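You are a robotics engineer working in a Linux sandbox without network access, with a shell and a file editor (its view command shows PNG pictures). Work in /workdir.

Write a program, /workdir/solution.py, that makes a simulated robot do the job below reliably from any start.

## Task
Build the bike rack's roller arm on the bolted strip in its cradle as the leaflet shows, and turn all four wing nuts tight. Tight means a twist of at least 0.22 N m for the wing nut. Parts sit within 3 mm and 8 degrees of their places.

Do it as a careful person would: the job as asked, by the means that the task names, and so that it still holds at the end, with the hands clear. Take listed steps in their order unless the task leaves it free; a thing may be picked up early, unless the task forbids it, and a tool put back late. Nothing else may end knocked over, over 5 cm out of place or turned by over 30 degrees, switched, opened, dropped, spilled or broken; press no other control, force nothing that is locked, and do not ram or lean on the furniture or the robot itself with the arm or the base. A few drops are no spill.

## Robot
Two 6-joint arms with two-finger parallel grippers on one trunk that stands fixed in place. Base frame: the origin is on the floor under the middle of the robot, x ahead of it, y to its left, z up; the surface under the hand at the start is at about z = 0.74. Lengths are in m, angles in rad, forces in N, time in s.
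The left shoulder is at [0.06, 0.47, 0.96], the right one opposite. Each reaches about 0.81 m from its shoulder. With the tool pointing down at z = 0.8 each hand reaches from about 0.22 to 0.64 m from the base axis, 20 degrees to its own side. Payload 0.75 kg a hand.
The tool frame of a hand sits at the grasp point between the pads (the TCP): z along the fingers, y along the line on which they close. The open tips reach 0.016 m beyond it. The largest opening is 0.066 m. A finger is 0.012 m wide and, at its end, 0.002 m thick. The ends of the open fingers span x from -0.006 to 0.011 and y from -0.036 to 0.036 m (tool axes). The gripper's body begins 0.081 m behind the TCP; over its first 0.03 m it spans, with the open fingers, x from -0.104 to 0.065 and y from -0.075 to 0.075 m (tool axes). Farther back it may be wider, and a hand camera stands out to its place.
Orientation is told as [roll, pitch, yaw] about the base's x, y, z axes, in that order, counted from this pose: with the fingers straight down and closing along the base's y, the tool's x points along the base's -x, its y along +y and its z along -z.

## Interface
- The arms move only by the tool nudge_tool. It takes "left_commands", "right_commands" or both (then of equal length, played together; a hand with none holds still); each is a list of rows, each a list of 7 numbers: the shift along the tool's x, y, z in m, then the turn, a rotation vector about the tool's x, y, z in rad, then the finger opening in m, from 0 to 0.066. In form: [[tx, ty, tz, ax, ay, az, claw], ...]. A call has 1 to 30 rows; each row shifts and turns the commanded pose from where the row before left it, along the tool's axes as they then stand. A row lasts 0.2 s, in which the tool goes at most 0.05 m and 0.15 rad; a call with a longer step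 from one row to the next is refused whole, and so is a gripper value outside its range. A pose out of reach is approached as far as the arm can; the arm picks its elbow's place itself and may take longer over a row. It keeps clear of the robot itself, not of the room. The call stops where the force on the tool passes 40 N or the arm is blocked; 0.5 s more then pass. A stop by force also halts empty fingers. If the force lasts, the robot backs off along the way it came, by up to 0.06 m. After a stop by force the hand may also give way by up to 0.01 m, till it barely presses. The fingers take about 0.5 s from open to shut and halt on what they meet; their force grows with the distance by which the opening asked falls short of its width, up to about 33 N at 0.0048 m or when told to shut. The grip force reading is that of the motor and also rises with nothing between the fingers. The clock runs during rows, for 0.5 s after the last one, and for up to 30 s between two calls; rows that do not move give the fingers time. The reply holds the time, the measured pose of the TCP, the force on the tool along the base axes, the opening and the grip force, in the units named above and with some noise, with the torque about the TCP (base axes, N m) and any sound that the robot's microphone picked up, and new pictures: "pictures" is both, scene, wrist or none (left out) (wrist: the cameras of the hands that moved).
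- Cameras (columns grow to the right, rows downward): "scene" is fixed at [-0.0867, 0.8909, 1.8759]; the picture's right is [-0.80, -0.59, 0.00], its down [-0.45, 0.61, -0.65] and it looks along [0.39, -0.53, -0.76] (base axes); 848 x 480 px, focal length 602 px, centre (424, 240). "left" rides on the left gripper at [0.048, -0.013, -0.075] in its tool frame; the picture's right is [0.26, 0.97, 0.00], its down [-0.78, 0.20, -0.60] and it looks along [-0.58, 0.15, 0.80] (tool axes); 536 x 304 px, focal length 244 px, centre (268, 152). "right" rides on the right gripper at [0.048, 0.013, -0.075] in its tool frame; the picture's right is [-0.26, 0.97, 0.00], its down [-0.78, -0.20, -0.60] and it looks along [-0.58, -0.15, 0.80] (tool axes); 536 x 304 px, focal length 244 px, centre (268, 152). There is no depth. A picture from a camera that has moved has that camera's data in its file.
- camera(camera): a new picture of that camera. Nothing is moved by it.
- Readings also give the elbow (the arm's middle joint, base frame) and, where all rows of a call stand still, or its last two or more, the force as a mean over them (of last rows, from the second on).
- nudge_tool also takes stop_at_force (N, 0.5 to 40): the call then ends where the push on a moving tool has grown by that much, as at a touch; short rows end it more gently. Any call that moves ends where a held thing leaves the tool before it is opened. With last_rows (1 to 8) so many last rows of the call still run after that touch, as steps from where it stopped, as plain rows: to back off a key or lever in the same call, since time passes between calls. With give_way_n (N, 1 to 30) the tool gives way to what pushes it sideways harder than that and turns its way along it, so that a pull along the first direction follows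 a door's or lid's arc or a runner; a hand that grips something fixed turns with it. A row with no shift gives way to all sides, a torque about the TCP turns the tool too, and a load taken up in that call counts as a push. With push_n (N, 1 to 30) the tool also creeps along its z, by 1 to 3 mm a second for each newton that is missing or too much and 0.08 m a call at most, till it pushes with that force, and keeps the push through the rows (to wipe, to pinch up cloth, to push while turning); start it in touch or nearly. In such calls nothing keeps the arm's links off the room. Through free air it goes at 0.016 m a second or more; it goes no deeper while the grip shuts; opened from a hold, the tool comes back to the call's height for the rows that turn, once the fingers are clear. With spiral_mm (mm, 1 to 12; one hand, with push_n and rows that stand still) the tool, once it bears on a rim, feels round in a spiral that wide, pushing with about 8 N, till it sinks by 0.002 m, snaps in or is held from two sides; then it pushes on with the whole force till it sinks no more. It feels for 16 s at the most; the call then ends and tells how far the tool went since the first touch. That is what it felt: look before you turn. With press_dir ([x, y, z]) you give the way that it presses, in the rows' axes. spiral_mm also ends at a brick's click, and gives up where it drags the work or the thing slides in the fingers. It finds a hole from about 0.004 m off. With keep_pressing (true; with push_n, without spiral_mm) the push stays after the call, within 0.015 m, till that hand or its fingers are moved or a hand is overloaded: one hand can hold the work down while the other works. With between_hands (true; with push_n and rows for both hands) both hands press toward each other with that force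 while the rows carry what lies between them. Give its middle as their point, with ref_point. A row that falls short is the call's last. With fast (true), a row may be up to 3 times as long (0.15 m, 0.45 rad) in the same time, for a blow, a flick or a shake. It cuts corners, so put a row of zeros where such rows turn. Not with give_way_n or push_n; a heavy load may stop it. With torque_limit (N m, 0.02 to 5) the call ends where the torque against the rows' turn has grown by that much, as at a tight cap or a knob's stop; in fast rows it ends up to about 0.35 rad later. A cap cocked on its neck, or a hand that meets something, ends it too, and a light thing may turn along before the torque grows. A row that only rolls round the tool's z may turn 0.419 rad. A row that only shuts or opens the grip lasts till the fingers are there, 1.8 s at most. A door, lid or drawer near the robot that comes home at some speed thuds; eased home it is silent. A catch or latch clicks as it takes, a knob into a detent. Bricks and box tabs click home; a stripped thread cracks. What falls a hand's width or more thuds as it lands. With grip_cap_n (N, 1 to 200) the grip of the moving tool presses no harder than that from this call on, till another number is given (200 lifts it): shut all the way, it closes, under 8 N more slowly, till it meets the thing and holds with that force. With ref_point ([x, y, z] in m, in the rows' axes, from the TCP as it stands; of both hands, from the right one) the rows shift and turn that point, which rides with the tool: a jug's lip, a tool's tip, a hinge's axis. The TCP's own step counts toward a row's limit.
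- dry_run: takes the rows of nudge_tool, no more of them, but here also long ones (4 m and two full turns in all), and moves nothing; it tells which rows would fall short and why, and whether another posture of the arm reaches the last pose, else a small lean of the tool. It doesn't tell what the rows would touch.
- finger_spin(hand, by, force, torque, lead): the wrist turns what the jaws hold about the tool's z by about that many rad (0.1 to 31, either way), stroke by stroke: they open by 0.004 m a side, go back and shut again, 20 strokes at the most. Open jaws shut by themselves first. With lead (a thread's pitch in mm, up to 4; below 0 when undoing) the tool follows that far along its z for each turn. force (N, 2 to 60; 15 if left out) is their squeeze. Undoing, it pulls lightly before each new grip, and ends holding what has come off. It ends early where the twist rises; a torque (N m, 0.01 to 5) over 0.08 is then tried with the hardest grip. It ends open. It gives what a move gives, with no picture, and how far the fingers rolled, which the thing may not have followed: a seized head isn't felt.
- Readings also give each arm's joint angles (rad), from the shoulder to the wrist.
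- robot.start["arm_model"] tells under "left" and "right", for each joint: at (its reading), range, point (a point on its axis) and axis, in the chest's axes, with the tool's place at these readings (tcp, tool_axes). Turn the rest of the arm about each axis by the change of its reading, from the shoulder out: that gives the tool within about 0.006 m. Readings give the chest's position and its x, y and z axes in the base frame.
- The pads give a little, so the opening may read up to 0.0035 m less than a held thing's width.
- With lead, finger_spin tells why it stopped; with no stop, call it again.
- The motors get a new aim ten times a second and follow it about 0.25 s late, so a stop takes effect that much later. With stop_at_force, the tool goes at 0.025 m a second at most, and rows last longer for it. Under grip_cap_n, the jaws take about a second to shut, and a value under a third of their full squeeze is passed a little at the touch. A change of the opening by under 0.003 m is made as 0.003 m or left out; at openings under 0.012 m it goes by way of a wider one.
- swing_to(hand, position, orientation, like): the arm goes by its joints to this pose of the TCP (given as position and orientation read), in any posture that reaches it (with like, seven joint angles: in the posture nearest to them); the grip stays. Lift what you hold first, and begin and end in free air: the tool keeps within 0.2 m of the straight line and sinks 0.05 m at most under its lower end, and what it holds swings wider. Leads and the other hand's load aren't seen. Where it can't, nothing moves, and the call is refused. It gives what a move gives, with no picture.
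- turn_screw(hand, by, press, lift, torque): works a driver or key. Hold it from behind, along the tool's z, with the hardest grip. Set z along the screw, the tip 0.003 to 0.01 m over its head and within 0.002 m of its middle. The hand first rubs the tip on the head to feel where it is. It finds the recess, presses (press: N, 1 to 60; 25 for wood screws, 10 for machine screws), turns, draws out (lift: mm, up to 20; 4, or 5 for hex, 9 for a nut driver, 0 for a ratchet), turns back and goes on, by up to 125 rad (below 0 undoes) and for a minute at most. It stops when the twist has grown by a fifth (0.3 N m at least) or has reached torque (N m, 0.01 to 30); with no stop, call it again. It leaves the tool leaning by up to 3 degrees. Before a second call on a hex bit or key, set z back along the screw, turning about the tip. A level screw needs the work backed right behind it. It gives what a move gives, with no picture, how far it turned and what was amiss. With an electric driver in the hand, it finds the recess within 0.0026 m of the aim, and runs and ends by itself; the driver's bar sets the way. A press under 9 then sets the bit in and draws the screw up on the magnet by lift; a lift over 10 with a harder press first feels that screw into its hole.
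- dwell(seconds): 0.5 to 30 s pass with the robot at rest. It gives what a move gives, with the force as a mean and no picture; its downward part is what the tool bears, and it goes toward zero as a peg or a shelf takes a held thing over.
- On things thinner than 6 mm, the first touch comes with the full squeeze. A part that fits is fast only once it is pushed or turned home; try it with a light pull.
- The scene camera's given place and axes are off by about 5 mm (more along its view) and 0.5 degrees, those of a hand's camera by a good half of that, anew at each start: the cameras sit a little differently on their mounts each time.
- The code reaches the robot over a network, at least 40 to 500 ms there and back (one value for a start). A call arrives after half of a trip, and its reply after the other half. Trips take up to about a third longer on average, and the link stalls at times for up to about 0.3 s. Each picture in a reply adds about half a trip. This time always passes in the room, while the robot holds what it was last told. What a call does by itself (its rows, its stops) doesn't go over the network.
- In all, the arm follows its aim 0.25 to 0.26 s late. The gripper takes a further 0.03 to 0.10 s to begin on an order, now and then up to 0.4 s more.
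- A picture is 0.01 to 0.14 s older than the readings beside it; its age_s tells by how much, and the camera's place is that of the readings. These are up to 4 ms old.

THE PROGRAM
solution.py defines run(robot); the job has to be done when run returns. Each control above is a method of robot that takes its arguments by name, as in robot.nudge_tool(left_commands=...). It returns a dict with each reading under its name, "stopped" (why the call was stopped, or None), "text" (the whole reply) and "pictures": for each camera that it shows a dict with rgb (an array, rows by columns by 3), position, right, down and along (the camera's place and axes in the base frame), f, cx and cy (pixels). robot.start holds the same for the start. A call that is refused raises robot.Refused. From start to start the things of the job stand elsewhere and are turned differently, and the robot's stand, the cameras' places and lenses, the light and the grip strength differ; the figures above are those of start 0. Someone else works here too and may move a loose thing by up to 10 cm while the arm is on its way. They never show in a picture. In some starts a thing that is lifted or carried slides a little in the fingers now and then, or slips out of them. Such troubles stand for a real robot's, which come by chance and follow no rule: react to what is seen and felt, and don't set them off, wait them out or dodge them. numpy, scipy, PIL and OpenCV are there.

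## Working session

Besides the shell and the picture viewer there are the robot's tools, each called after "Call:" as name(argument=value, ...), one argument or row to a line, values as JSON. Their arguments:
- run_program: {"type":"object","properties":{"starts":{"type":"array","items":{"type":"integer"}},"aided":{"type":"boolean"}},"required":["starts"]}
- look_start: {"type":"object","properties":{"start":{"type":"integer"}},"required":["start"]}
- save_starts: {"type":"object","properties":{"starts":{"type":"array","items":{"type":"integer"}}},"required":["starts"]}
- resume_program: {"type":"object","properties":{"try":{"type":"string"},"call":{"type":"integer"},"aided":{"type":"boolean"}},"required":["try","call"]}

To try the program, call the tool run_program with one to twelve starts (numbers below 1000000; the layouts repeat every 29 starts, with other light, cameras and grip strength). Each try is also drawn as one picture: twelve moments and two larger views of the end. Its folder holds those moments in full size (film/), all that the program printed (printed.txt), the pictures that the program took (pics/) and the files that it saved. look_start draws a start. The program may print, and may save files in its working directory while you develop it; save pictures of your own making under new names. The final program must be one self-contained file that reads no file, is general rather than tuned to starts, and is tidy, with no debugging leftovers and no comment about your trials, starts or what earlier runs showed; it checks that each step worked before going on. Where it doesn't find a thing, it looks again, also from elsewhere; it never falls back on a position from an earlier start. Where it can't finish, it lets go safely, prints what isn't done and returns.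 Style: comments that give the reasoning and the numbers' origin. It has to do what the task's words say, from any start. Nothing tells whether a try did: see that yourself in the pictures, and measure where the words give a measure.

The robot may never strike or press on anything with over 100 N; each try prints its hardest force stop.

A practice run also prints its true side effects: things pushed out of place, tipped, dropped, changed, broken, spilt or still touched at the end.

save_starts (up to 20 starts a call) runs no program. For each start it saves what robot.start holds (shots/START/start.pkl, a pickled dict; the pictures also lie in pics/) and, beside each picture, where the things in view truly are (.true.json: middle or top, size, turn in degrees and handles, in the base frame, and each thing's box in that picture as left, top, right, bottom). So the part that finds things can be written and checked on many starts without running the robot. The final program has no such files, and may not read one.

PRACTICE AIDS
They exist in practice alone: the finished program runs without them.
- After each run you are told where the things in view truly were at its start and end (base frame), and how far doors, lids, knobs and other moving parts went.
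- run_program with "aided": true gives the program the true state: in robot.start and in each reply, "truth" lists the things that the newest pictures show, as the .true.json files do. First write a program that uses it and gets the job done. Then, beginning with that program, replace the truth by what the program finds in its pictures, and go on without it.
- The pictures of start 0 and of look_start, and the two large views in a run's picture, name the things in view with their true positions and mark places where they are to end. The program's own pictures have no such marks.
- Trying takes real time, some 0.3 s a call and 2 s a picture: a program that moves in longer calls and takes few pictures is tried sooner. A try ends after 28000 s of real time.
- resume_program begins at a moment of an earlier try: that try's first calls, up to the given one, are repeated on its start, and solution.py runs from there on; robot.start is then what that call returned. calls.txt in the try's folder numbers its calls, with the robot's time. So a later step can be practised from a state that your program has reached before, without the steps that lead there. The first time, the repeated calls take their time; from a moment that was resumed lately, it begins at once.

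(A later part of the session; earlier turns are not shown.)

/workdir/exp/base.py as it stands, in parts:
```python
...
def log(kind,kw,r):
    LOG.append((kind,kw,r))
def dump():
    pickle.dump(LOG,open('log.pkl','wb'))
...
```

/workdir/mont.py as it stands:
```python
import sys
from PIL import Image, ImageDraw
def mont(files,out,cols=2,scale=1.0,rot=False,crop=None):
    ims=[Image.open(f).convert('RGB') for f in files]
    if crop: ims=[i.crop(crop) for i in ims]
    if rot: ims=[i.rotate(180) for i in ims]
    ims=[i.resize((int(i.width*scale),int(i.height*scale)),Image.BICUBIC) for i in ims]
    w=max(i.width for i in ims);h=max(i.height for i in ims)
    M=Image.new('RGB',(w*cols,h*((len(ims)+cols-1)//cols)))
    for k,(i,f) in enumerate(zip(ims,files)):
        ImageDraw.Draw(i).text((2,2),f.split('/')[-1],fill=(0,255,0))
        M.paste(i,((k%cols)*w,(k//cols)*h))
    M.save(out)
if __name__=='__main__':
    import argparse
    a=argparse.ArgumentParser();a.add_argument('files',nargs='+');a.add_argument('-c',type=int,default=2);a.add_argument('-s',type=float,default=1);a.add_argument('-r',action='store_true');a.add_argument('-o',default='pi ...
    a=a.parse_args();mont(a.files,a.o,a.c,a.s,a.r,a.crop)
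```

```bash
cd /workdir; d=$(ls -d runs/* | tail -1); echo $d; cut -c1-150 $d/printed.txt | sed 's/  */ /g'
```

```text
runs/005_start3
 left cmd [0.45 0.3 0.98] [0. 0. 0.] err mm [-3.6 0.3 0.3] mrad [-3. 7. 4.] F [-6.7, 3.3, -2.0] w 0.066 0.1 None 2.0
y0 left cmd [0.45 0.3 0.98] [0. 0. 0.] err mm [-3.2 -0.1 0.4] mrad [-3. 7. 2.] F [-8.7, 3.1, -1.4] w 0.066 0.0 None 2.9
y0 left cmd [0.45 0.3 0.98] [0. 0. 0.] err mm [-2.9 -0.1 0.4] mrad [-5. 7. 2.] F [-7.1, 3.3, -0.7] w 0.066 0.1 None 3.7
y1 left cmd [0.45 0.301 0.98 ] [0. 0. 0.] err mm [-2.8 -1.1 0.4] mrad [-5. 5. 0.] F [-3.7, 1.5, -0.1] w 0.066 0.0 None 4.5
y1 left cmd [0.45 0.302 0.98 ] [0. 0. 0.] err mm [-2. -1.9 0.5] mrad [-5. 3. -2.] F [-2.2, 0.7, 0.8] w 0.066 0.1 None 5.3
y1 left cmd [0.45 0.303 0.98 ] [0. 0. 0.] err mm [-1.9 -2.7 0.5] mrad [-5. 3. -2.] F [-1.0, -0.4, -0.1] w 0.066 0.0 None 6.1
y1 left cmd [0.45 0.304 0.98 ] [0. 0. 0.] err mm [-1. -1.8 0.3] mrad [-5. 3. -2.] F [1.5, 0.0, 0.7] w 0.066 0.1 None 6.9
y1 left cmd [0.45 0.305 0.98 ] [0. 0. 0.] err mm [-0.9 -2.5 0.3] mrad [-5. 3. -2.] F [1.7, -1.3, 1.8] w 0.066 0.0 None 7.7
y-1 left cmd [0.45 0.304 0.98 ] [0. 0. 0.] err mm [-0.8 -1. 0.4] mrad [-5. 3. -2.] F [2.5, -0.4, 2.0] w 0.066 0.1 None 8.5
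y-1 left cmd [0.45 0.303 0.98 ] [0. 0. 0.] err mm [-0.8 0. 0.3] mrad [-5. 3. -2.] F [1.3, -0.2, 1.6] w 0.066 0.0 None 9.3
y-1 left cmd [0.45 0.302 0.98 ] [0. 0. 0.] err mm [-0.9 0.9 0.3] mrad [-5. 3. 0.] F [-1.7, 0.6, -0.3] w 0.066 0.0 None 10.1
y-1 left cmd [0.45 0.301 0.98 ] [0. 0. 0.] err mm [-1.4 0.4 0.1] mrad [-7. 3. -2.] F [-2.0, 1.5, -0.1] w 0.066 0.1 None 10.9
y-1 left cmd [0.45 0.3 0.98] [0. 0. 0.] err mm [-1.4 1.4 0.1] mrad [-7. 3. -2.] F [-8.0, 3.7, -1.9] w 0.066 0.1 None 11.7
y-1 left cmd [0.45 0.299 0.98 ] [0. 0. 0.] err mm [-1.7 1. 0.2] mrad [-7. 3. -2.] F [-6.8, 2.9, -2.3] w 0.066 0.0 None 12.5
y-1 left cmd [0.45 0.298 0.98 ] [0. 0. 0.] err mm [-1.9 1.1 0.4] mrad [-7. 3. -2.] F [-4.5, 3.0, -1.6] w 0.066 0.1 None 13.3
y3 left cmd [0.45 0.301 0.98 ] [0. 0. 0.] err mm [-1.8 -1.7 0.4] mrad [-7. 3. -2.] F [-1.7, 0.4, 0.5] w 0.066 0.1 None 14.1
y3 left cmd [0.45 0.304 0.98 ] [0. 0. 0.] err mm [-0.3 -1.4 0.1] mrad [-7. 3. -2.] F [1.1, -0.5, 0.4] w 0.066 0.0 None 14.9
y-3 left cmd [0.45 0.301 0.98 ] [0. 0. 0.] err mm [-0.7 0.5 0.1] mrad [-7. 3. -2.] F [0.0, 0.8, 1.1] w 0.066 0.0 None 15.7
y-3 left cmd [0.45 0.298 0.98 ] [0. 0. 0.] err mm [-1.6 1.7 -0.1] mrad [-7. 3. -2.] F [-5.9, 3.6, -1.4] w 0.066 0.1 None 16.5
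x1 left cmd [0.451 0.298 0.98 ] [0. 0. 0.] err mm [-2.3 1.5 -0.1] mrad [-7. 3. -2.] F [-6.6, 4.2, -1.3] w 0.066 0.0 None 17.3
x1 left cmd [0.452 0.298 0.98 ] [0. 0. 0.] err mm [-1.9 0.8 0.1] mrad [-7. 2. -2.] F [-7.7, 2.9, -2.1] w 0.066 0.0 None 18.1
x1 left cmd [0.453 0.298 0.98 ] [0. 0. 0.] err mm [-2.4 0.6 0. ] mrad [-7. 2. -2.] F [-8.0, 2.6, -2.3] w 0.066 0.1 None 18.9
x1 left cmd [0.454 0.298 0.98 ] [0. 0. 0.] err mm [-2.2 -0.1 -0.4] mrad [-7. 2. -2.] F [-7.3, 3.6, -1.7] w 0.066 0.1 None 19.7
x-1 left cmd [0.453 0.298 0.98 ] [0. 0. 0.] err mm [-1.2 -0.1 -0.4] mrad [-7. 2. -2.] F [-2.9, 0.6, -0.7] w 0.066 0.1 None 20.5
x-1 left cmd [0.452 0.298 0.98 ] [0. 0. 0.] err mm [-0.2 -0.1 -0.4] mrad [-7. 2. -2.] F [-0.3, 0.1, 0.1] w 0.066 0.1 None 21.3
x-1 left cmd [0.451 0.298 0.98 ] [0. 0. 0.] err mm [ 0.4 0. -0.9] mrad [-7. 3. -2.] F [3.8, -1.7, 2.3] w 0.066 0.1 None 22.1
x-1 left cmd [0.45 0.298 0.98 ] [0. 0. 0.] err mm [ 1.2 0.2 -1.4] mrad [-7. 5. -2.] F [5.5, -1.6, 1.9] w 0.066 0.1 None 22.9
x-1 left cmd [0.449 0.298 0.98 ] [0. 0. 0.] err mm [ 0.6 0.2 -2.9] mrad [-5. 9. -2.] F [6.0, -2.5, 1.6] w 0.066 0.0 None 23.7
x-1 left cmd [0.448 0.298 0.98 ] [0. 0. 0.] err mm [ 1.2 -0.6 -2.9] mrad [-5. 11. 0.] F [7.0, -2.5, 0.7] w 0.066 0.0 None 24.5
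z1 left cmd [0.448 0.298 0.981] [0. 0. 0.] err mm [ 0.5 -0.7 -4.6] mrad [-4. 12. -2.] F [3.4, -1.7, 0.0] w 0.066 0.0 None 25.4
z1 left cmd [0.448 0.298 0.982] [0. 0. 0.] err mm [ 0.5 -0.7 -5.6] mrad [-4. 12. -2.] F [2.8, -0.6, -1.7] w 0.066 0.1 None 26.2
z1 left cmd [0.448 0.298 0.983] [0. 0. 0.] err mm [ 0.2 -0.6 -6.4] mrad [-4. 12. -2.] F [-0.3, -0.5, -2.7] w 0.066 0.1 None 27.0
z1 left cmd [0.448 0.298 0.984] [0. 0. 0.] err mm [-0.6 -0.5 -7.4] mrad [-2. 16. -2.] F [0.2, 0.6, -2.5] w 0.066 0.0 None 27.8
z-1 left cmd [0.448 0.298 0.983] [0. 0. 0.] err mm [-0.6 -0.5 -6.2] mrad [-2. 16. -2.] F [3.8, -1.2, -1.4] w 0.066 0.0 None 28.6
z-1 left cmd [0.448 0.298 0.982] [0. 0. 0.] err mm [-0.6 -0.5 -5.1] mrad [-2. 16. -2.] F [5.5, -2.1, -0.2] w 0.066 0.0 None 29.4
z-1 left cmd [0.448 0.298 0.981] [0. 0. 0.] err mm [-0.4 -0.7 -4.1] mrad [-4. 14. -2.] F [3.6, -2.5, 0.1] w 0.066 0.1 None 30.2
z-1 left cmd [0.448 0.298 0.98 ] [0. 0. 0.] err mm [ 0.2 -0.8 -3.2] mrad [-3. 12. -2.] F [3.9, -2.7, 0.4] w 0.066 0.0 None 31.0
z-1 left cmd [0.448 0.298 0.979] [0. 0. 0.] err mm [ 0.1 -0.8 -2.5] mrad [-3. 11. -2.] F [7.2, -4.0, 2.5] w 0.066 0.0 None 31.8
z-1 left cmd [0.448 0.298 0.978] [0. 0. 0.] err mm [-0.2 -0.6 -2.7] mrad [-3. 12. -2.] F [6.0, -3.3, 1.6] w 0.066 0.1 None 32.6
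 left cmd [0.4947 0.1433 0.9229] [-0.251 -0.23 0.199] err mm [-3.4 -0.5 -1.1] mrad [-4. 13. -1.] F [-6.7, 4.0, 0.4] w 0.0401 0.1 None 34.6
 left cmd [0.4892 0.3364 0.9581] [0.191 0.175 0.536] err mm [-0.3 -2.1 -0.7] mrad [-19. 3. -2.] F [-9.9, 2.9, -1.1] w 0.0201 0.0 None 36.8
 left cmd [0.3805 0.3901 0.9224] [-0.093 0.083 -1.091] err mm [-0.8 -2.2 -5.1] mrad [-11. 16. -1.] F [8.0, -2.6, -1.1] w 0.066 0.1 None 40.5
 left cmd [0.4775 0.1559 0.9496] [ 0.278 -0.183 -1.648] err mm [-3.9 0.7 -0.4] mrad [-5. 9. -0.] F [-6.6, 5.0, -0.1] w 0.0201 0.0 None 43.0
 left cmd [0.5007 0.3018 0.9631] [-0.097 -0.028 0.93 ] err mm [-1.6 -0.5 -5.9] mrad [-7. 10. -4.] F [-3.0, 1.7, -2.9] w 0.0201 0.1 None 48.0
 left cmd [0.5034 0.3032 0.9682] [ 0.079 -0.057 -1.311] err mm [-1.6 -0.7 -1.5] mrad [-14. 8. 3.] F [-3.1, 0.6, -1.1] w 0.0201 0.1 None 52.7
 left cmd [0.5099 0.2506 0.9417] [-0.029 -0.018 0.559] err mm [-1.3 0.9 1. ] mrad [-10. 5. -4.] F [-9.4, 4.7, -1.7] w 0.0656 0.1 None 56.7
 left cmd [0.4444 0.27 0.9425] [-0.015 0.033 -0.901] err mm [ 0.1 -1.3 -6.7] mrad [-6. 19. 2.] F [10.0, -5.4, -1.2] w 0.0197 0.0 None 60.2
 left cmd [0.4505 0.4039 0.9359] [-0.049 0.026 -1.25 ] err mm [-1. -0.2 -7.2] mrad [-13. 20. 2.] F [9.0, -1.2, -0.8] w 0.0656 0.1 None 62.0
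 left cmd [0.5217 0.1305 0.9814] [ 0.132 -0.283 -1.079] err mm [-4.6 -1.2 0.1] mrad [-5. 9. -6.] F [-9.2, 6.3, -1.9] w 0.0197 0.1 None 64.7
 left cmd [0.4071 0.2191 0.9757] [ 0.184 -0.079 -1.798] err mm [-0.2 -2.3 -5.2] mrad [-6. 15. 1.] F [8.6, -4.8, 0.8] w 0.0394 0.0 None 66.9
 left cmd [0.4157 0.0681 0.9606] [-0.068 -0.14 -0.394] err mm [-0.7 1.7 2.2] mrad [-4. 1. -6.] F [-7.2, 9.8, -2.4] w 0.0656 0.2 None 70.2
 left cmd [0.4159 0.4257 0.9456] [-0.095 -0.265 0.224] err mm [-0.7 -2. -3.9] mrad [-15. 11. -8.] F [5.0, -1.6, -2.3] w 0.0197 0.1 None 73.0
 left cmd [0.4593 0.4309 0.955 ] [-0.023 -0.07 0.216] err mm [-3.1 -1.4 -1. ] mrad [-18. 3. -2.] F [-8.0, 0.2, -1.2] w 0.0197 0.0 None 74.5
 left cmd [0.5591 0.4286 0.9522] [-0.001 0.143 -0.09 ] err mm [-2.9 -1.2 -2.3] mrad [-19. 6. -1.] F [-12.8, 0.3, -3.0] w 0.066 0.0 None 76.2
 left cmd [0.4007 0.3362 0.9849] [-0.267 0.084 -1.647] err mm [ 2.5 -0.8 -4.7] mrad [-8. 11. 4.] F [9.4, -3.1, 0.0] w 0.0401 0.1 None 79.6
 left cmd [0.5355 0.4421 0.987 ] [-0.239 -0.084 1.18 ] err mm [-4.5 -1.5 -0.7] mrad [-20. 11. -6.] F [-7.2, 0.8, -0.9] w 0.066 0.1 None 85.1
 left cmd [0.528 0.2316 0.9363] [0.153 0.077 0.636] err mm [-0.5 -2.6 2.7] mrad [-8. 3. -1.] F [-13.9, 7.1, -2.6] w 0.0201 0.0 None 87.3
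 left cmd [0.4279 0.2564 0.951 ] [-0.238 0.093 -1.732] err mm [ 0.7 -1.1 -7.1] mrad [ 1. 15. 5.] F [11.6, -6.7, -0.5] w 0.0201 0.1 None 92.2
 left cmd [0.4906 0.0419 0.9703] [-0.216 -0.264 -0.083] err mm [-2.3 -0.4 2.6] mrad [-5. 4. -8.] F [-10.4, 9.9, -3.6] w 0.0398 0.1 None 95.8
 left cmd [0.4723 0.4202 0.9246] [-0.178 0.084 -1.254] err mm [ 0.3 -2.3 -7. ] mrad [-16. 12. 4.] F [10.0, -0.8, -2.4] w 0.0398 0.0 None 98.9
 left cmd [0.4575 0.4357 0.9594] [ 0.114 -0.142 -0.766] err mm [-0.6 -1.8 -5.9] mrad [-19. 17. -9.] F [9.5, -0.1, -0.4] w 0.066 0.0 None 101.0
 left cmd [0.3 0.45 1. ] [0. 0. 0.] err mm [ 1.9 -3.2 -2.8] mrad [-12. -5. -12.] F [5.6, -1.2, 0.8] w 0.066 0.0 None 102.9
 right cmd [ 0.4797 -0.3101 0.9592] [ 0.037 -0.158 0.135] err mm [-1.1 -0.6 4.3] mrad [ 6. -4. -1.] F [-0.5, -0.3, 2.2] w 0.066 0.0 None 105.5
 right cmd [ 0.4928 -0.3728 0.9459] [0.002 0.009 0.465] err mm [-2.2 1.5 0. ] mrad [11. 8. -3.] F [-8.9, -1.9, -2.3] w 0.0204 0.0 None 107.1
 right cmd [ 0.5281 -0.1445 0.9781] [ 0.122 -0.322 0.237] err mm [-2.9 -0.4 0.8] mrad [3. 5. 2.] F [-4.8, -3.5, -1.4] w 0.066 0.1 None 109.4
 right cmd [ 0.5558 -0.2958 0.9416] [-0.142 -0.102 1.289] err mm [-0.7 2.2 -9.6] mrad [ 7. 20. -4.] F [12.0, 4.6, -1.8] w 0.066 0.1 None 112.2
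 right cmd [ 0.4129 -0.3396 0.9769] [0.078 0.031 1.547] err mm [ 2.2 -0.9 -5.8] mrad [10. 15. -4.] F [9.2, 3.0, -0.5] w 0.0398 0.0 None 114.1
 right cmd [ 0.5147 -0.3315 0.9373] [-0.113 -0.233 0.751] err mm [-2.9 0.7 -0.3] mrad [ 8. 12. 1.] F [-6.1, -1.7, 0.1] w 0.0201 0.0 None 116.5
 right cmd [ 0.484 -0.2229 0.9874] [ 0. -0.303 0.528] err mm [-1.5 0.3 -6.9] mrad [-6. 20. 1.] F [-1.3, -1.0, -4.1] w 0.0398 0.1 None 118.4
 right cmd [ 0.4119 -0.133 0.9244] [-0.107 0.058 -0.311] err mm [-1.3 -0. 2. ] mrad [ 1. -6. 4.] F [-8.1, -7.7, -0.9] w 0.0398 0.0 None 121.0
 right cmd [ 0.4511 -0.3369 0.9531] [0.157 0.187 1.034] err mm [-1.2 2. -8.4] mrad [ 5. 23. -1.] F [2.2, 0.7, -2.9] w 0.0201 0.0 None 124.3
 right cmd [ 0.4629 -0.1831 0.9753] [-0.061 -0.283 0.832] err mm [ 1.3 1.3 -7.1] mrad [-5. 16. 1.] F [7.5, 5.1, 0.0] w 0.0201 0.2 None 126.4
 right cmd [ 0.4155 -0.3094 0.9542] [-0.218 0.197 -0.422] err mm [1.2 1.9 2.8] mrad [15. -7. 4.] F [-0.8, -0.4, 0.9] w 0.0656 0.2 None 129.6
 right cmd [ 0.5589 -0.2981 0.954 ] [-0.063 -0.042 1.315] err mm [-2.6 1. -0.3] mrad [ 5. 6. -0.] F [-10.8, -3.0, -1.8] w 0.0197 0.0 None 133.5
 right cmd [ 0.3956 -0.2675 0.9752] [-0.076 0.152 0.075] err mm [ 3.1 0.6 -6.4] mrad [-1. 7. 2.] F [6.3, 3.8, -1.0] w 0.0398 0.1 None 136.5
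 right cmd [ 0.4206 -0.1222 0.9492] [-0.002 0.001 -0.24 ] err mm [-2.7 -1.5 -0.7] mrad [5. 7. 5.] F [-7.9, -7.7, -1.4] w 0.0197 0.1 None 138.4
 right cmd [ 0.5067 -0.3149 0.9887] [-0.039 0.195 0.133] err mm [-0.9 -0.1 1.5] mrad [12. 6. -5.] F [-12.3, -4.6, -2.8] w 0.066 0.0 None 140.7
 right cmd [ 0.5355 -0.2647 0.9406] [0.027 0.146 0.593] err mm [1.2 0.6 0.6] mrad [ 9. 5. -4.] F [-13.2, -6.4, -3.2] w 0.0201 0.1 None 142.5
 right cmd [ 0.3969 -0.1344 0.9252] [ 0.007 -0.04 0.598] err mm [-1.3 1.3 -8. ] mrad [-5. 15. 7.] F [8.8, 8.4, -0.3] w 0.0401 0.0 None 144.6
 right cmd [ 0.5414 -0.215 0.9228] [0.02 0.111 0.668] err mm [-2.1 -0.1 0.6] mrad [11. 4. -6.] F [-14.3, -8.0, -2.2] w 0.066 0.0 None 146.7
 right cmd [ 0.4108 -0.1345 0.9727] [-0.015 -0.063 0.993] err mm [-0.9 0.9 -9.1] mrad [-8. 17. 0.] F [9.4, 10.2, 0.5] w 0.0201 0.1 None 148.8
 right cmd [ 0.4672 -0.3475 0.926 ] [-0.044 0.092 -0.157] err mm [ 0.1 -0.2 1. ] mrad [12. -3. 4.] F [0.3, 0.7, 1.6] w 0.066 0.1 None 151.6
 right cmd [ 0.4116 -0.2534 0.9454] [-0.124 -0.055 1.709] err mm [ 1. 0.1 -4.9] mrad [-0. 10. -7.] F [8.9, 5.3, -0.7] w 0.066 0.1 None 155.7
 right cmd [ 0.4802 -0.0634 0.959 ] [-0.185 -0.289 1.35 ] err mm [-0.1 -0.6 0.5] mrad [1. 1. 3.] F [-8.7, -9.3, -1.7] w 0.066 0.0 None 157.9
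 right cmd [ 0.3 -0.45 1. ] [0. 0. 0.] err mm [ 2.6 2.7 -2.5] mrad [11. -3. 4.] F [5.4, 0.0, 1.3] w 0.066 0.1 None 160.8
```

```bash
cd /workdir; python3 mont.py -r -c 3 runs/005_start3/pics/04[1-9]_left.png runs/005_start3/pics/05[0-2]_left.png
```

```text
(no output)
```

View /workdir/pics/v.png

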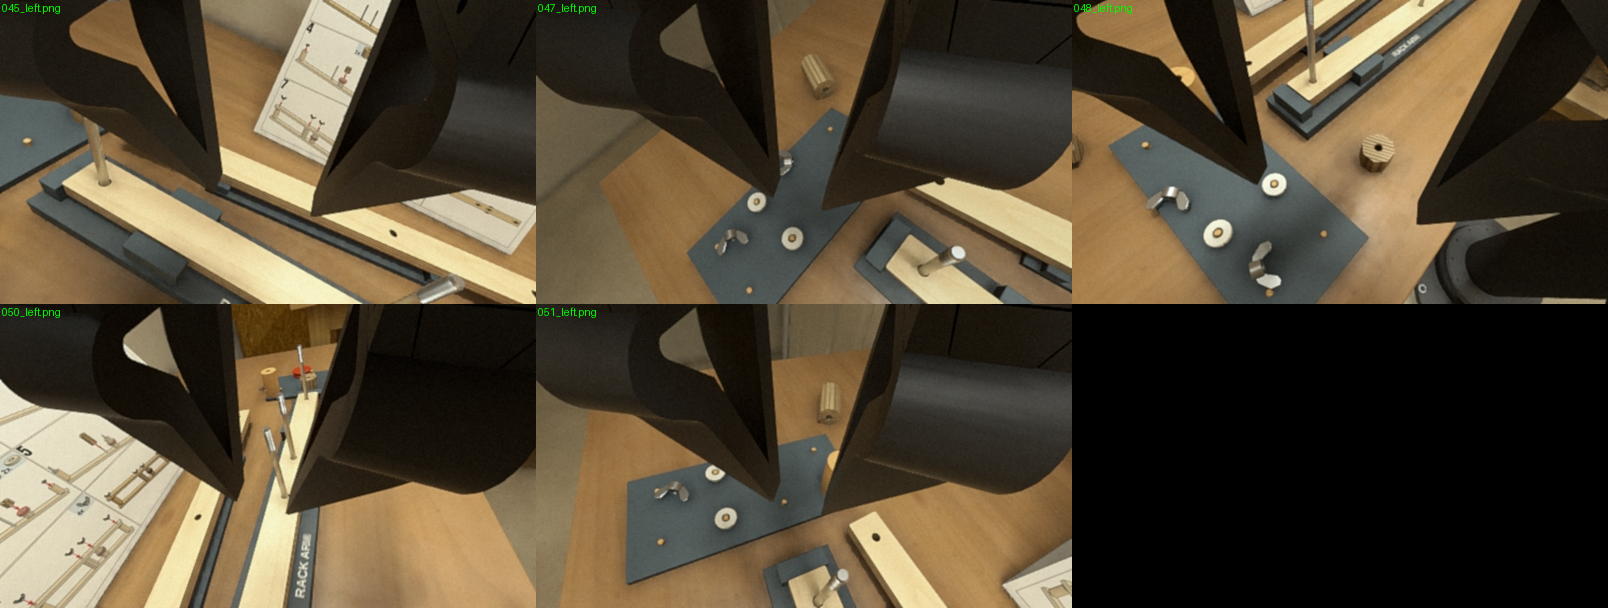

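```bash
cd /workdir; python3 mont.py -r -c 4 -s 0.75 $(for i in 6 8 9 11 13 14 16 17 19 20 22 24 25 26 27 28; do echo shots/$i/pics/000_left.png; done)
```

```text
(no output)
```

View /workdir/pics/v.png

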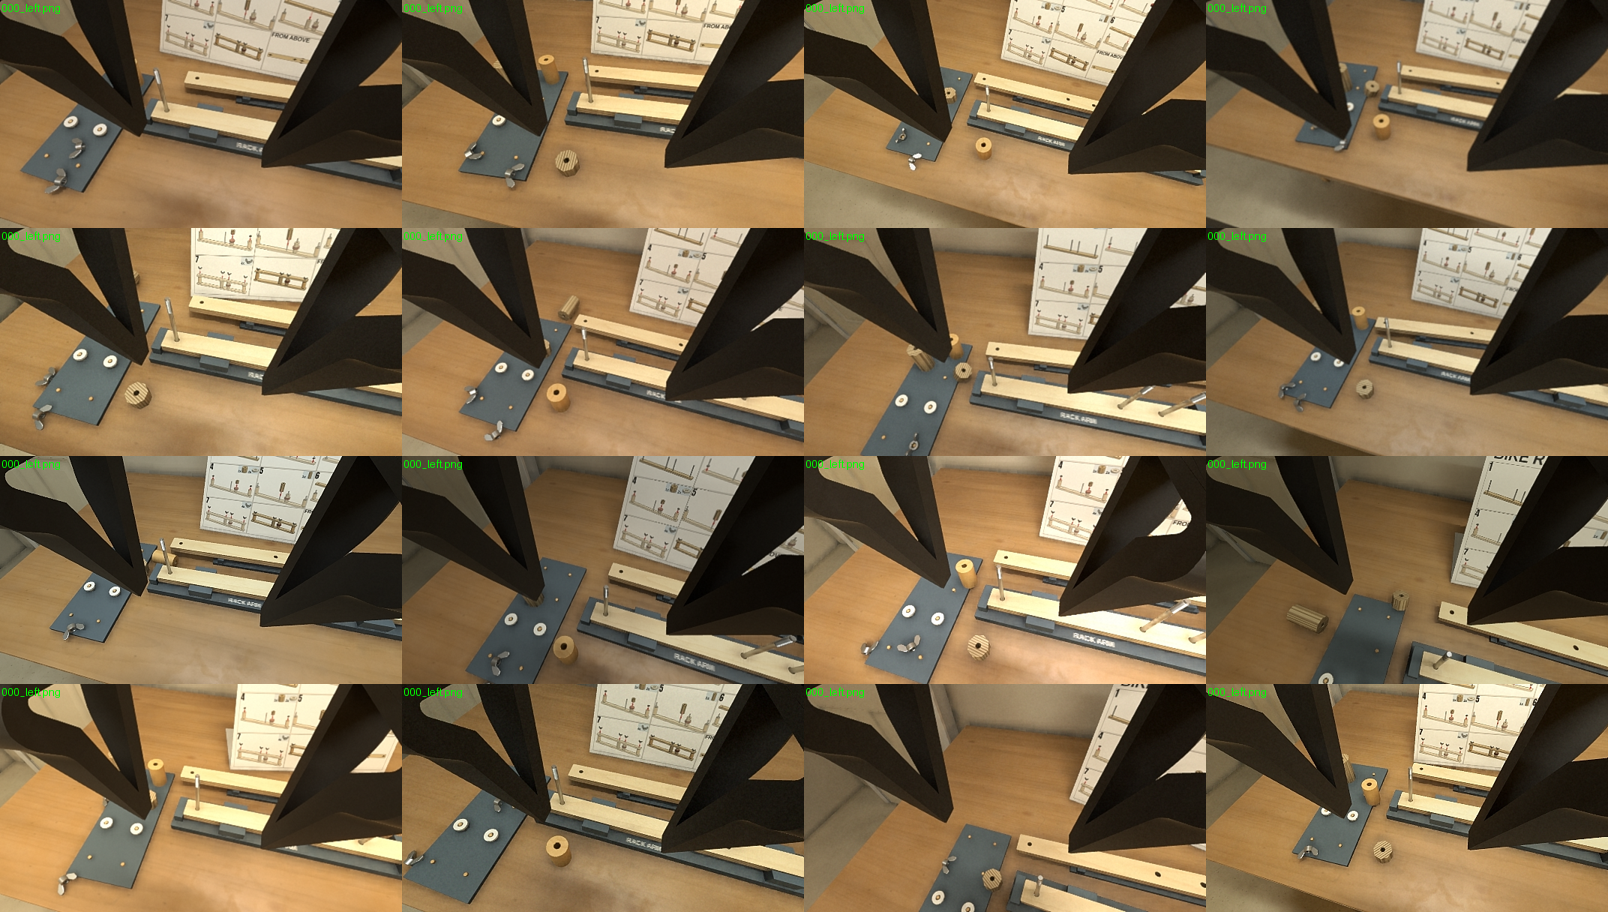

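```bash
cd /workdir; cat > dev.py <<'EOF'
import numpy as np, pickle, cv2, glob
from scipy.spatial.transform import Rotation as Rot
np.set_printoptions(precision=4,suppress=True,linewidth=170)
R0=np.diag([-1.,1,-1])
def rpy2R(o): return Rot.from_euler('xyz',o).as_matrix()@R0
def rv(v): return Rot.from_rotvec(v).as_matrix()
def lg(R): return Rot.from_matrix(R).as_rotvec()
def last_run(): return sorted(glob.glob('/workdir/runs/*'),key=lambda d:int(d.split('/')[-1].split('_')[0]))[-1]
def load(d=None): return pickle.load(open((d or last_run())+'/log.pkl','rb'))
class Cam:
    def __init__(s,pic):
        s.p=np.array(pic['position'],float); M=np.array([pic['right'],pic['down'],pic['along']],float).T
        u,_,v=np.linalg.svd(M); s.R=u@v; s.f=pic['f']; s.c=np.array([pic['cx']-.5,pic['cy']-.5]); s.rgb=pic['rgb']
    def proj(s,X):
        Y=(np.asarray(X)-s.p)@s.R
        return s.c+s.f*Y[...,:2]/np.maximum(Y[...,2:],1e-3)
    def ray(s,uv):
        uv=np.asarray(uv,float); d=np.concatenate([(uv-s.c)/s.f,np.ones(uv.shape[:-1]+(1,))],-1)@s.R.T
        return d
    def onz(s,uv,z):
        d=s.ray(uv); return s.p+d*((z-s.p[2])/d[...,2:])
    def moved(s,x):
        import copy; c=copy.copy(s); c.R=rv(x[:3])@s.R; c.p=s.p+x[3:6]; return c
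def tile(ims,cols,out='/workdir/pics/v.png'):
    h=max(i.shape[0] for i in ims);w=max(i.shape[1] for i in ims)
    M=np.zeros((h*((len(ims)+cols-1)//cols),w*cols,3),np.uint8)
    for k,i in enumerate(ims):
        if i.ndim==2: i=np.dstack([i]*3)
        M[(k//cols)*h:(k//cols)*h+i.shape[0],(k%cols)*w:(k%cols)*w+i.shape[1]]=i
    cv2.imwrite(out,M[...,::-1])
def rect(c,lx,ly,z,yaw=0):
    P=np.array([[-1,-1],[1,-1],[1,1],[-1,1]])*[lx/2,ly/2]
    return np.c_[P,np.zeros(4)]@rv([0,0,yaw]).T+[c[0],c[1],z]
EOF
cat > t1.py <<'EOF'
from dev import *
from scipy.optimize import least_squares
from scipy.ndimage import map_coordinates
L=load('runs/005_start3')
P=[(k,kw,r) for k,kw,r in L if k in('left','right') and k in r['pictures']]
print(len(P))
def classes(rgb):
    f=cv2.GaussianBlur(rgb.astype(np.float32),(0,0),0.8)+4
    l=np.log(f); return l
rects=[(rect([.52,.03],.038,.5334,.779),'w'),(rect([.63,.063],.038,.5334,.776,np.radians(6)),'w'),(rect([.495,.42],.28,.125,.749),'b'),(rect([.495,-.36],.28,.125,.749),'b')]
X=[];D=[];K=[]
for Q,k in rects:
    for i in range(4):
        a,b=Q[i],Q[(i+1)%4]; n=int(np.linalg.norm(b-a)/0.004)
        for t in (np.arange(n)+.5)/n: X.append(a+t*(b-a)); D.append((b-a)/np.linalg.norm(b-a)); K.append(k=='w')
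X=np.array(X);D=np.array(D);K=np.array(K)
N=np.cross(D,[0,0,1.])
def fit(cam):
    l=classes(cam.rgb); lum=l.mean(2); blue=l[...,2]-l[...,0]
    fing=cv2.dilate(((cam.rgb.max(2)<45)&(blue<0.0)).astype(np.uint8),np.ones((5,5)))
    def prof(c,offs):
        u=c.proj(X); t=c.proj(X+D*1e-4)-u; t/=np.linalg.norm(t,axis=1)[:,None]+1e-12; n=np.c_[t[:,1],-t[:,0]]
        n*=np.sign(((c.proj(X+N*1e-4)-u)*n).sum(1))[:,None]
        ok=(u[:,0]>3)&(u[:,0]<532)&(u[:,1]>3)&(u[:,1]<300)&(((X-c.p)@c.R)[:,2]>0.05)
        S=u[:,None]+n[:,None]*offs[None,:,None]
        g=lambda im:map_coordinates(im,[S[...,1],S[...,0]],order=1,mode='nearest')
        return u,n,ok,np.where(K[:,None],g(lum),g(blue)*1.5+0*g(lum)),g(fing.astype(float))
    best=None
    for a in np.arange(-.12,.121,.02):
      for b in np.arange(-.12,.121,.02):
       for cc in (-.04,0,.04):
        x=np.r_[cam.R@[a,b,cc],0,0,0]; x[3:]=(rv(x[:3])-np.eye(3))@(cam.R@[0,0,-0.09])
        u,n,ok,p,fg=prof(cam.moved(x),np.array([-4.,4]))
        s=(np.clip(p[:,0]-p[:,1],-.5,.5)*ok*(fg.max(1)==0)).sum()
        if best is None or s>best[0]: best=(s,x)
    x=best[1]
    for rng in (8,5,3,2,2):
        offs=np.arange(-rng-1,rng+1.01,.25)
        u,n,ok,p,fg=prof(cam.moved(x),offs)
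        p=np.where(K[:,None],np.exp(p)/np.exp(p).max(1)[:,None],p)
        g=p[:,:-4]-p[:,4:]; j=g.argmax(1); ok&=(g.max(1)>0.06)&(fg.max(1)==0)&(j>0)&(j<g.shape[1]-1)
        tgt=u+n*(offs[j+2])[:,None]
        f=lambda x:np.r_[((cam.moved(x).proj(X[ok])-tgt[ok])*n[ok]).sum(1),x[:3]/0.2,x[3:]/0.02]
        r=least_squares(f,x,loss='cauchy',f_scale=0.4,x_scale=0.01); x=r.x
    C=np.linalg.inv(r.jac.T@r.jac)*0.5**2
    return x,ok,np.median(abs(r.fun[:-6])),np.sqrt(np.diag(C))
out=[];ims=[]
for k,kw,r in P:
    cam=Cam(r['pictures'][k]); x,ok,m,sd=fit(cam); c=cam.moved(x)
    tcp=np.array(r[k+'_position']); tt=c.p+rv(x[:3])@(tcp-cam.p)
    Rt=rpy2R(r[k+'_orientation'])
    print(k[0],np.round(r[k+'_joint angles'],2)[[0,1,3,4,5,6]],'rot',np.round(np.degrees(x[:3]),1),'tool',np.round(np.degrees(Rt.T@x[:3]),1),'dtcp',np.round(1000*(tt-tcp),1),ok.sum(),round(m,2),np.round(np.degrees(sd[:3].max()),2))
    out.append((k,kw,r,x,sd))
    im=cam.rgb.copy()
    for u in c.proj(X[ok]): cv2.circle(im,tuple(np.round(u).astype(int)),0,(255,0,255),-1)
    ims.append(im[::-1,::-1])
pickle.dump(out,open('fit1.pkl','wb'))
tile(ims[:6]+ims[23:26],3)
EOF
time python3 t1.py
```

```text
46
l [0.65 0.48 1.4  0.01 0.94 0.81] rot [ 1.3 -2.1 -0.1] tool [-0.8 -2.2  0.9] dtcp [-0.2 30.2 -8.6] 265 0.21 0.27
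l [0.3  0.53 1.17 0.02 1.7  0.81] rot [ 2.7 -1.   0.1] tool [-1.7 -2.2 -0.8] dtcp [ 1.2 -1.1 -0.9] 181 0.23 0.12
l [ 0.24  0.1   1.94  0.01  1.24 -0.85] rot [ 2.4 -1.  -0.4] tool [-2.   1.7  0. ] dtcp [-0.9 -1.4  0.5] 327 0.46 0.13
l [ 0.65  0.38  1.46  0.01  0.98 -0.98] rot [ 0. -0.  0.] tool [-0.  0.  0.] dtcp [0. 0. 0.] 200 1.25 2.28
l [0.36 0.35 1.44 0.01 1.26 1.28] rot [ 2.5 -1.  -0.1] tool [-0.7 -2.6  0.3] dtcp [ 0.7 -2.3 -0.8] 191 0.28 0.14
l [ 0.36  0.35  1.41  0.02  1.29 -0.96] rot [1.3 0.4 0.1] tool [ 0.1  1.4 -0.1] dtcp [4.2 0.2 1.1] 295 0.25 0.58
l [0.45 0.5  1.24 0.01 1.36 1.  ] rot [ 2.3 -1.3  0.2] tool [-1.3 -2.3 -0.1] dtcp [ 0.9 -2.2 -1.2] 248 0.27 0.1
l [ 0.48  0.34  1.52  0.01  1.33 -0.43] rot [ 1.5 -2.  -0.3] tool [-2.5 -0.1  0.2] dtcp [-2.8  0.7 -2.1] 247 0.24 0.19
l [ 0.16  0.24  1.7   0.02  1.27 -1.09] rot [ 2.4 -1.7  0.2] tool [-2.3  1.7 -0.4] dtcp [-4.3 -3.3 -1.1] 445 0.27 0.14
l [ 0.64  0.56  1.04  0.01  1.23 -0.43] rot [ 1.3 -2.6  0.3] tool [-2.9 -0.2  0.5] dtcp [ -3.5  20.1 -10.4] 181 0.04 0.37
l [ 0.62  0.15  1.7   0.01  1.1  -1.17] rot [ 0.9 -1.5 -0.1] tool [-1.3  1.1  0.5] dtcp [-2.5  2.7 -2.3] 360 0.28 0.16
l [0.84 0.54 1.12 0.   1.32 0.44] rot [ 1.6 -5.1  0.5] tool [-3.5 -4.   0.3] dtcp [ -1.4   4.9 -23.1] 403 0.25 0.24
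l [ 0.12 -0.08  2.1   0.02  0.85  0.31] rot [ 1.6 -0.3 -0.2] tool [-1.4 -0.5  0.6] dtcp [-0.7 -1.   2.3] 207 0.24 0.23
l [0.09 0.14 1.76 0.02 1.18 0.3 ] rot [2.  0.2 0.1] tool [-2.  -0.2  0. ] dtcp [ 1.1 -1.   3. ] 178 0.24 0.26
l [ 0.08  0.64  0.98  0.02  1.66 -0.02] rot [ 2.9 -1.1  0.3] tool [-2.9 -0.9 -0.7] dtcp [-0.9 -4.2  1.6] 117 0.24 0.38
l [ 0.37  0.25  1.54  0.01  1.64 -1.27] rot [ 1.9 -1.3  0.1] tool [-1.2  1.8 -0.8] dtcp [-1.3  0.3 -1.6] 226 0.25 0.2
l [0.05 0.24 1.52 0.02 1.14 1.21] rot [ 1.4 -0.1  0.2] tool [-0.5 -1.4  0.2] dtcp [2.8 1.6 1.7] 94 0.24 1.3
l [0.47 0.82 0.7  0.01 1.79 1.1 ] rot [ 2.8 -1.4  0.5] tool [-1.4 -2.7 -1. ] dtcp [ 1.6 -4.5 -2.1] 190 0.27 0.2
l [ 0.52  0.46  1.33  0.01  1.62 -1.2 ] rot [ 1.4 -0.7 -0. ] tool [-0.5  1.4 -0.4] dtcp [0.9 1.5 2.1] 125 0.25 0.68
l [0.78 0.7  0.83 0.01 1.27 0.66] rot [ 0.7 -3.2  0.2] tool [-1.  -3.   0.8] dtcp [-5.8  3.7 -6.3] 380 0.28 0.24
l [ 0.12  0.41  1.5   0.02  1.44 -1.13] rot [ 2.6 -1.   0.1] tool [-1.8  2.1 -0.6] dtcp [-2.  -2.4  0.6] 335 0.25 0.14
l [ 0.08  0.08  1.84  0.03  1.05 -0.7 ] rot [ 2.2 -1.   0. ] tool [-2.2  0.8  0.4] dtcp [-2.8 -3.1  1. ] 257 0.24 0.27
l [ 0.09 -0.36  2.15  0.01  1.35  0.07] rot [ 2.6 -0.4  0.1] tool [-2.6 -0.3 -0. ] dtcp [ 1.9 -1.1  3.9] 197 0.25 0.16
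r [0.36 0.22 1.61 0.   1.14 0.22] rot [-1.7 -3.9  7.7] tool [ 1.  -3.3 -8.1] dtcp [ -0.2  23.  -15. ] 119 0.06 0.64
r [ 0.22  0.34  1.5   0.01  1.32 -0.25] rot [12.6 -7.6  3.7] tool [ -7.9 -12.4  -4. ] dtcp [  7.6 -53.4 -24.9] 68 0.32 0.83
r [0.61 0.52 1.12 0.01 1.15 0.35] rot [-4.6  0.7  6. ] tool [ 2.2  2.6 -6.8] dtcp [-0.9 56.1 23.8] 275 0.24 0.42
r [ 0.34  0.52  1.26  0.01  1.21 -0.94] rot [-4.4 -2.2  6.5] tool [ 2.7  2.8 -7.2] dtcp [-1.8  3.6  2.1] 433 0.24 0.32
r [ 0.34  0.16  1.67  0.01  1.41 -1.2 ] rot [2.3 2.8 8.3] tool [-2.6 -1.4 -8.5] dtcp [ 23.  -12.6 -20.3] 199 0.25 0.34
r [ 0.29  0.28  1.63  0.02  0.98 -0.45] rot [-6.  -3.1  6.4] tool [ 4.9  1.  -7.8] dtcp [-5.6  8.9  0.3] 94 0.24 0.44
r [ 0.53  0.28  1.49  0.01  1.09 -0.  ] rot [-5.2 -4.5  6.2] tool [ 4.7 -1.3 -7.8] dtcp [-4.6 35.3 -7.2] 223 0.24 0.48
r [ 0.77  0.58  1.17 -0.    1.51  1.07] rot [-2.6 -2.   4.7] tool [ 2.1 -3.1 -4.3] dtcp [-1.6 14.9  5.9] 157 0.27 0.21
r [ 0.33  0.41  1.41  0.01  1.58 -0.7 ] rot [-2.7 -1.4  6.7] tool [ 3.8  2.6 -5.7] dtcp [-2.3  1.   5.1] 173 0.23 0.14
r [ 0.62  0.32  1.48  0.    1.08 -0.21] rot [-4.  -4.1  6.5] tool [ 3.8 -0.2 -7.8] dtcp [-2.2 40.7 -6.4] 177 0.07 0.28
r [0.42 0.34 1.48 0.01 1.6  0.82] rot [-2.7 -1.9  6.8] tool [ 3.  -4.1 -5.6] dtcp [-0.4  2.8  0.8] 146 0.22 0.12
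r [ 0.33  0.57  1.09  0.    1.41 -0.98] rot [-4.3 -1.8  6.1] tool [ 2.6  3.4 -6.4] dtcp [-0.1  4.2  1.4] 218 0.05 0.62
r [0.54 0.27 1.53 0.   1.52 0.46] rot [-2.5 -1.7  6.5] tool [ 3.6 -2.  -5.9] dtcp [2.1 2.1 2.5] 175 0.25 0.23
r [0.77 0.52 1.18 0.01 1.44 1.  ] rot [-2.8 -3.3  6.5] tool [ 2.  -3.8 -6.5] dtcp [-1.7  4.1 -1.5] 235 0.26 0.15
r [0.33 0.57 0.98 0.01 1.79 0.2 ] rot [-3.2 -1.2  5.6] tool [ 4.4 -0.9 -4.9] dtcp [0.4 5.2 4.4] 172 0.25 0.21
r [ 0.4   0.76  0.81  0.01  1.72 -0.18] rot [-3.5 -3.2  5.7] tool [ 5.5 -0.6 -5. ] dtcp [-4.6  4.4 -2.6] 139 0.24 0.32
r [0.78 0.45 1.42 0.01 1.25 0.18] rot [-4.8  3.9  4.7] tool [ 1.6  6.  -4.6] dtcp [-28.6   1.7  73.2] 222 0.23 0.44
r [ 0.48  0.85  0.69  0.01  1.71 -0.18] rot [-3.1 -2.8  5.7] tool [ 4.7 -0.1 -5.2] dtcp [-2.4  3.6 -0.7] 225 0.25 0.37
r [ 0.76  0.43  1.29  0.    1.38 -0.23] rot [-1.6 -9.6  7.2] tool [ 8.6 -3.9 -7.6] dtcp [ -5.8 -60.5 -35. ] 253 0.25 0.53
r [0.29 0.35 1.54 0.01 1.34 0.43] rot [-9.6 -1.2  7. ] tool [ 9.9 -2.8 -6.1] dtcp [27.7 22.2 -3.5] 95 0.27 0.34
r [ 0.55  0.17  1.77  0.    1.08 -1.15] rot [-3.4 -4.1  7.2] tool [ 3.3  3.  -7.8] dtcp [-3.   0.6 -6. ] 370 0.26 0.23
r [ 0.77  0.6   1.06  0.    1.14 -0.56] rot [-3.9 -4.9  5.8] tool [ 3.7  1.4 -7.5] dtcp [-4.6 27.8 -4.5] 382 0.19 0.23
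r [ 0.09 -0.36  2.15  0.01  1.35  0.08] rot [-4.1 -0.4  6.7] tool [ 4.  -0.3 -6.7] dtcp [ 2.5 -2.6  7.8] 136 0.24 0.16
real	0m55.772s
user	0m48.797s
sys	0m6.888s
```

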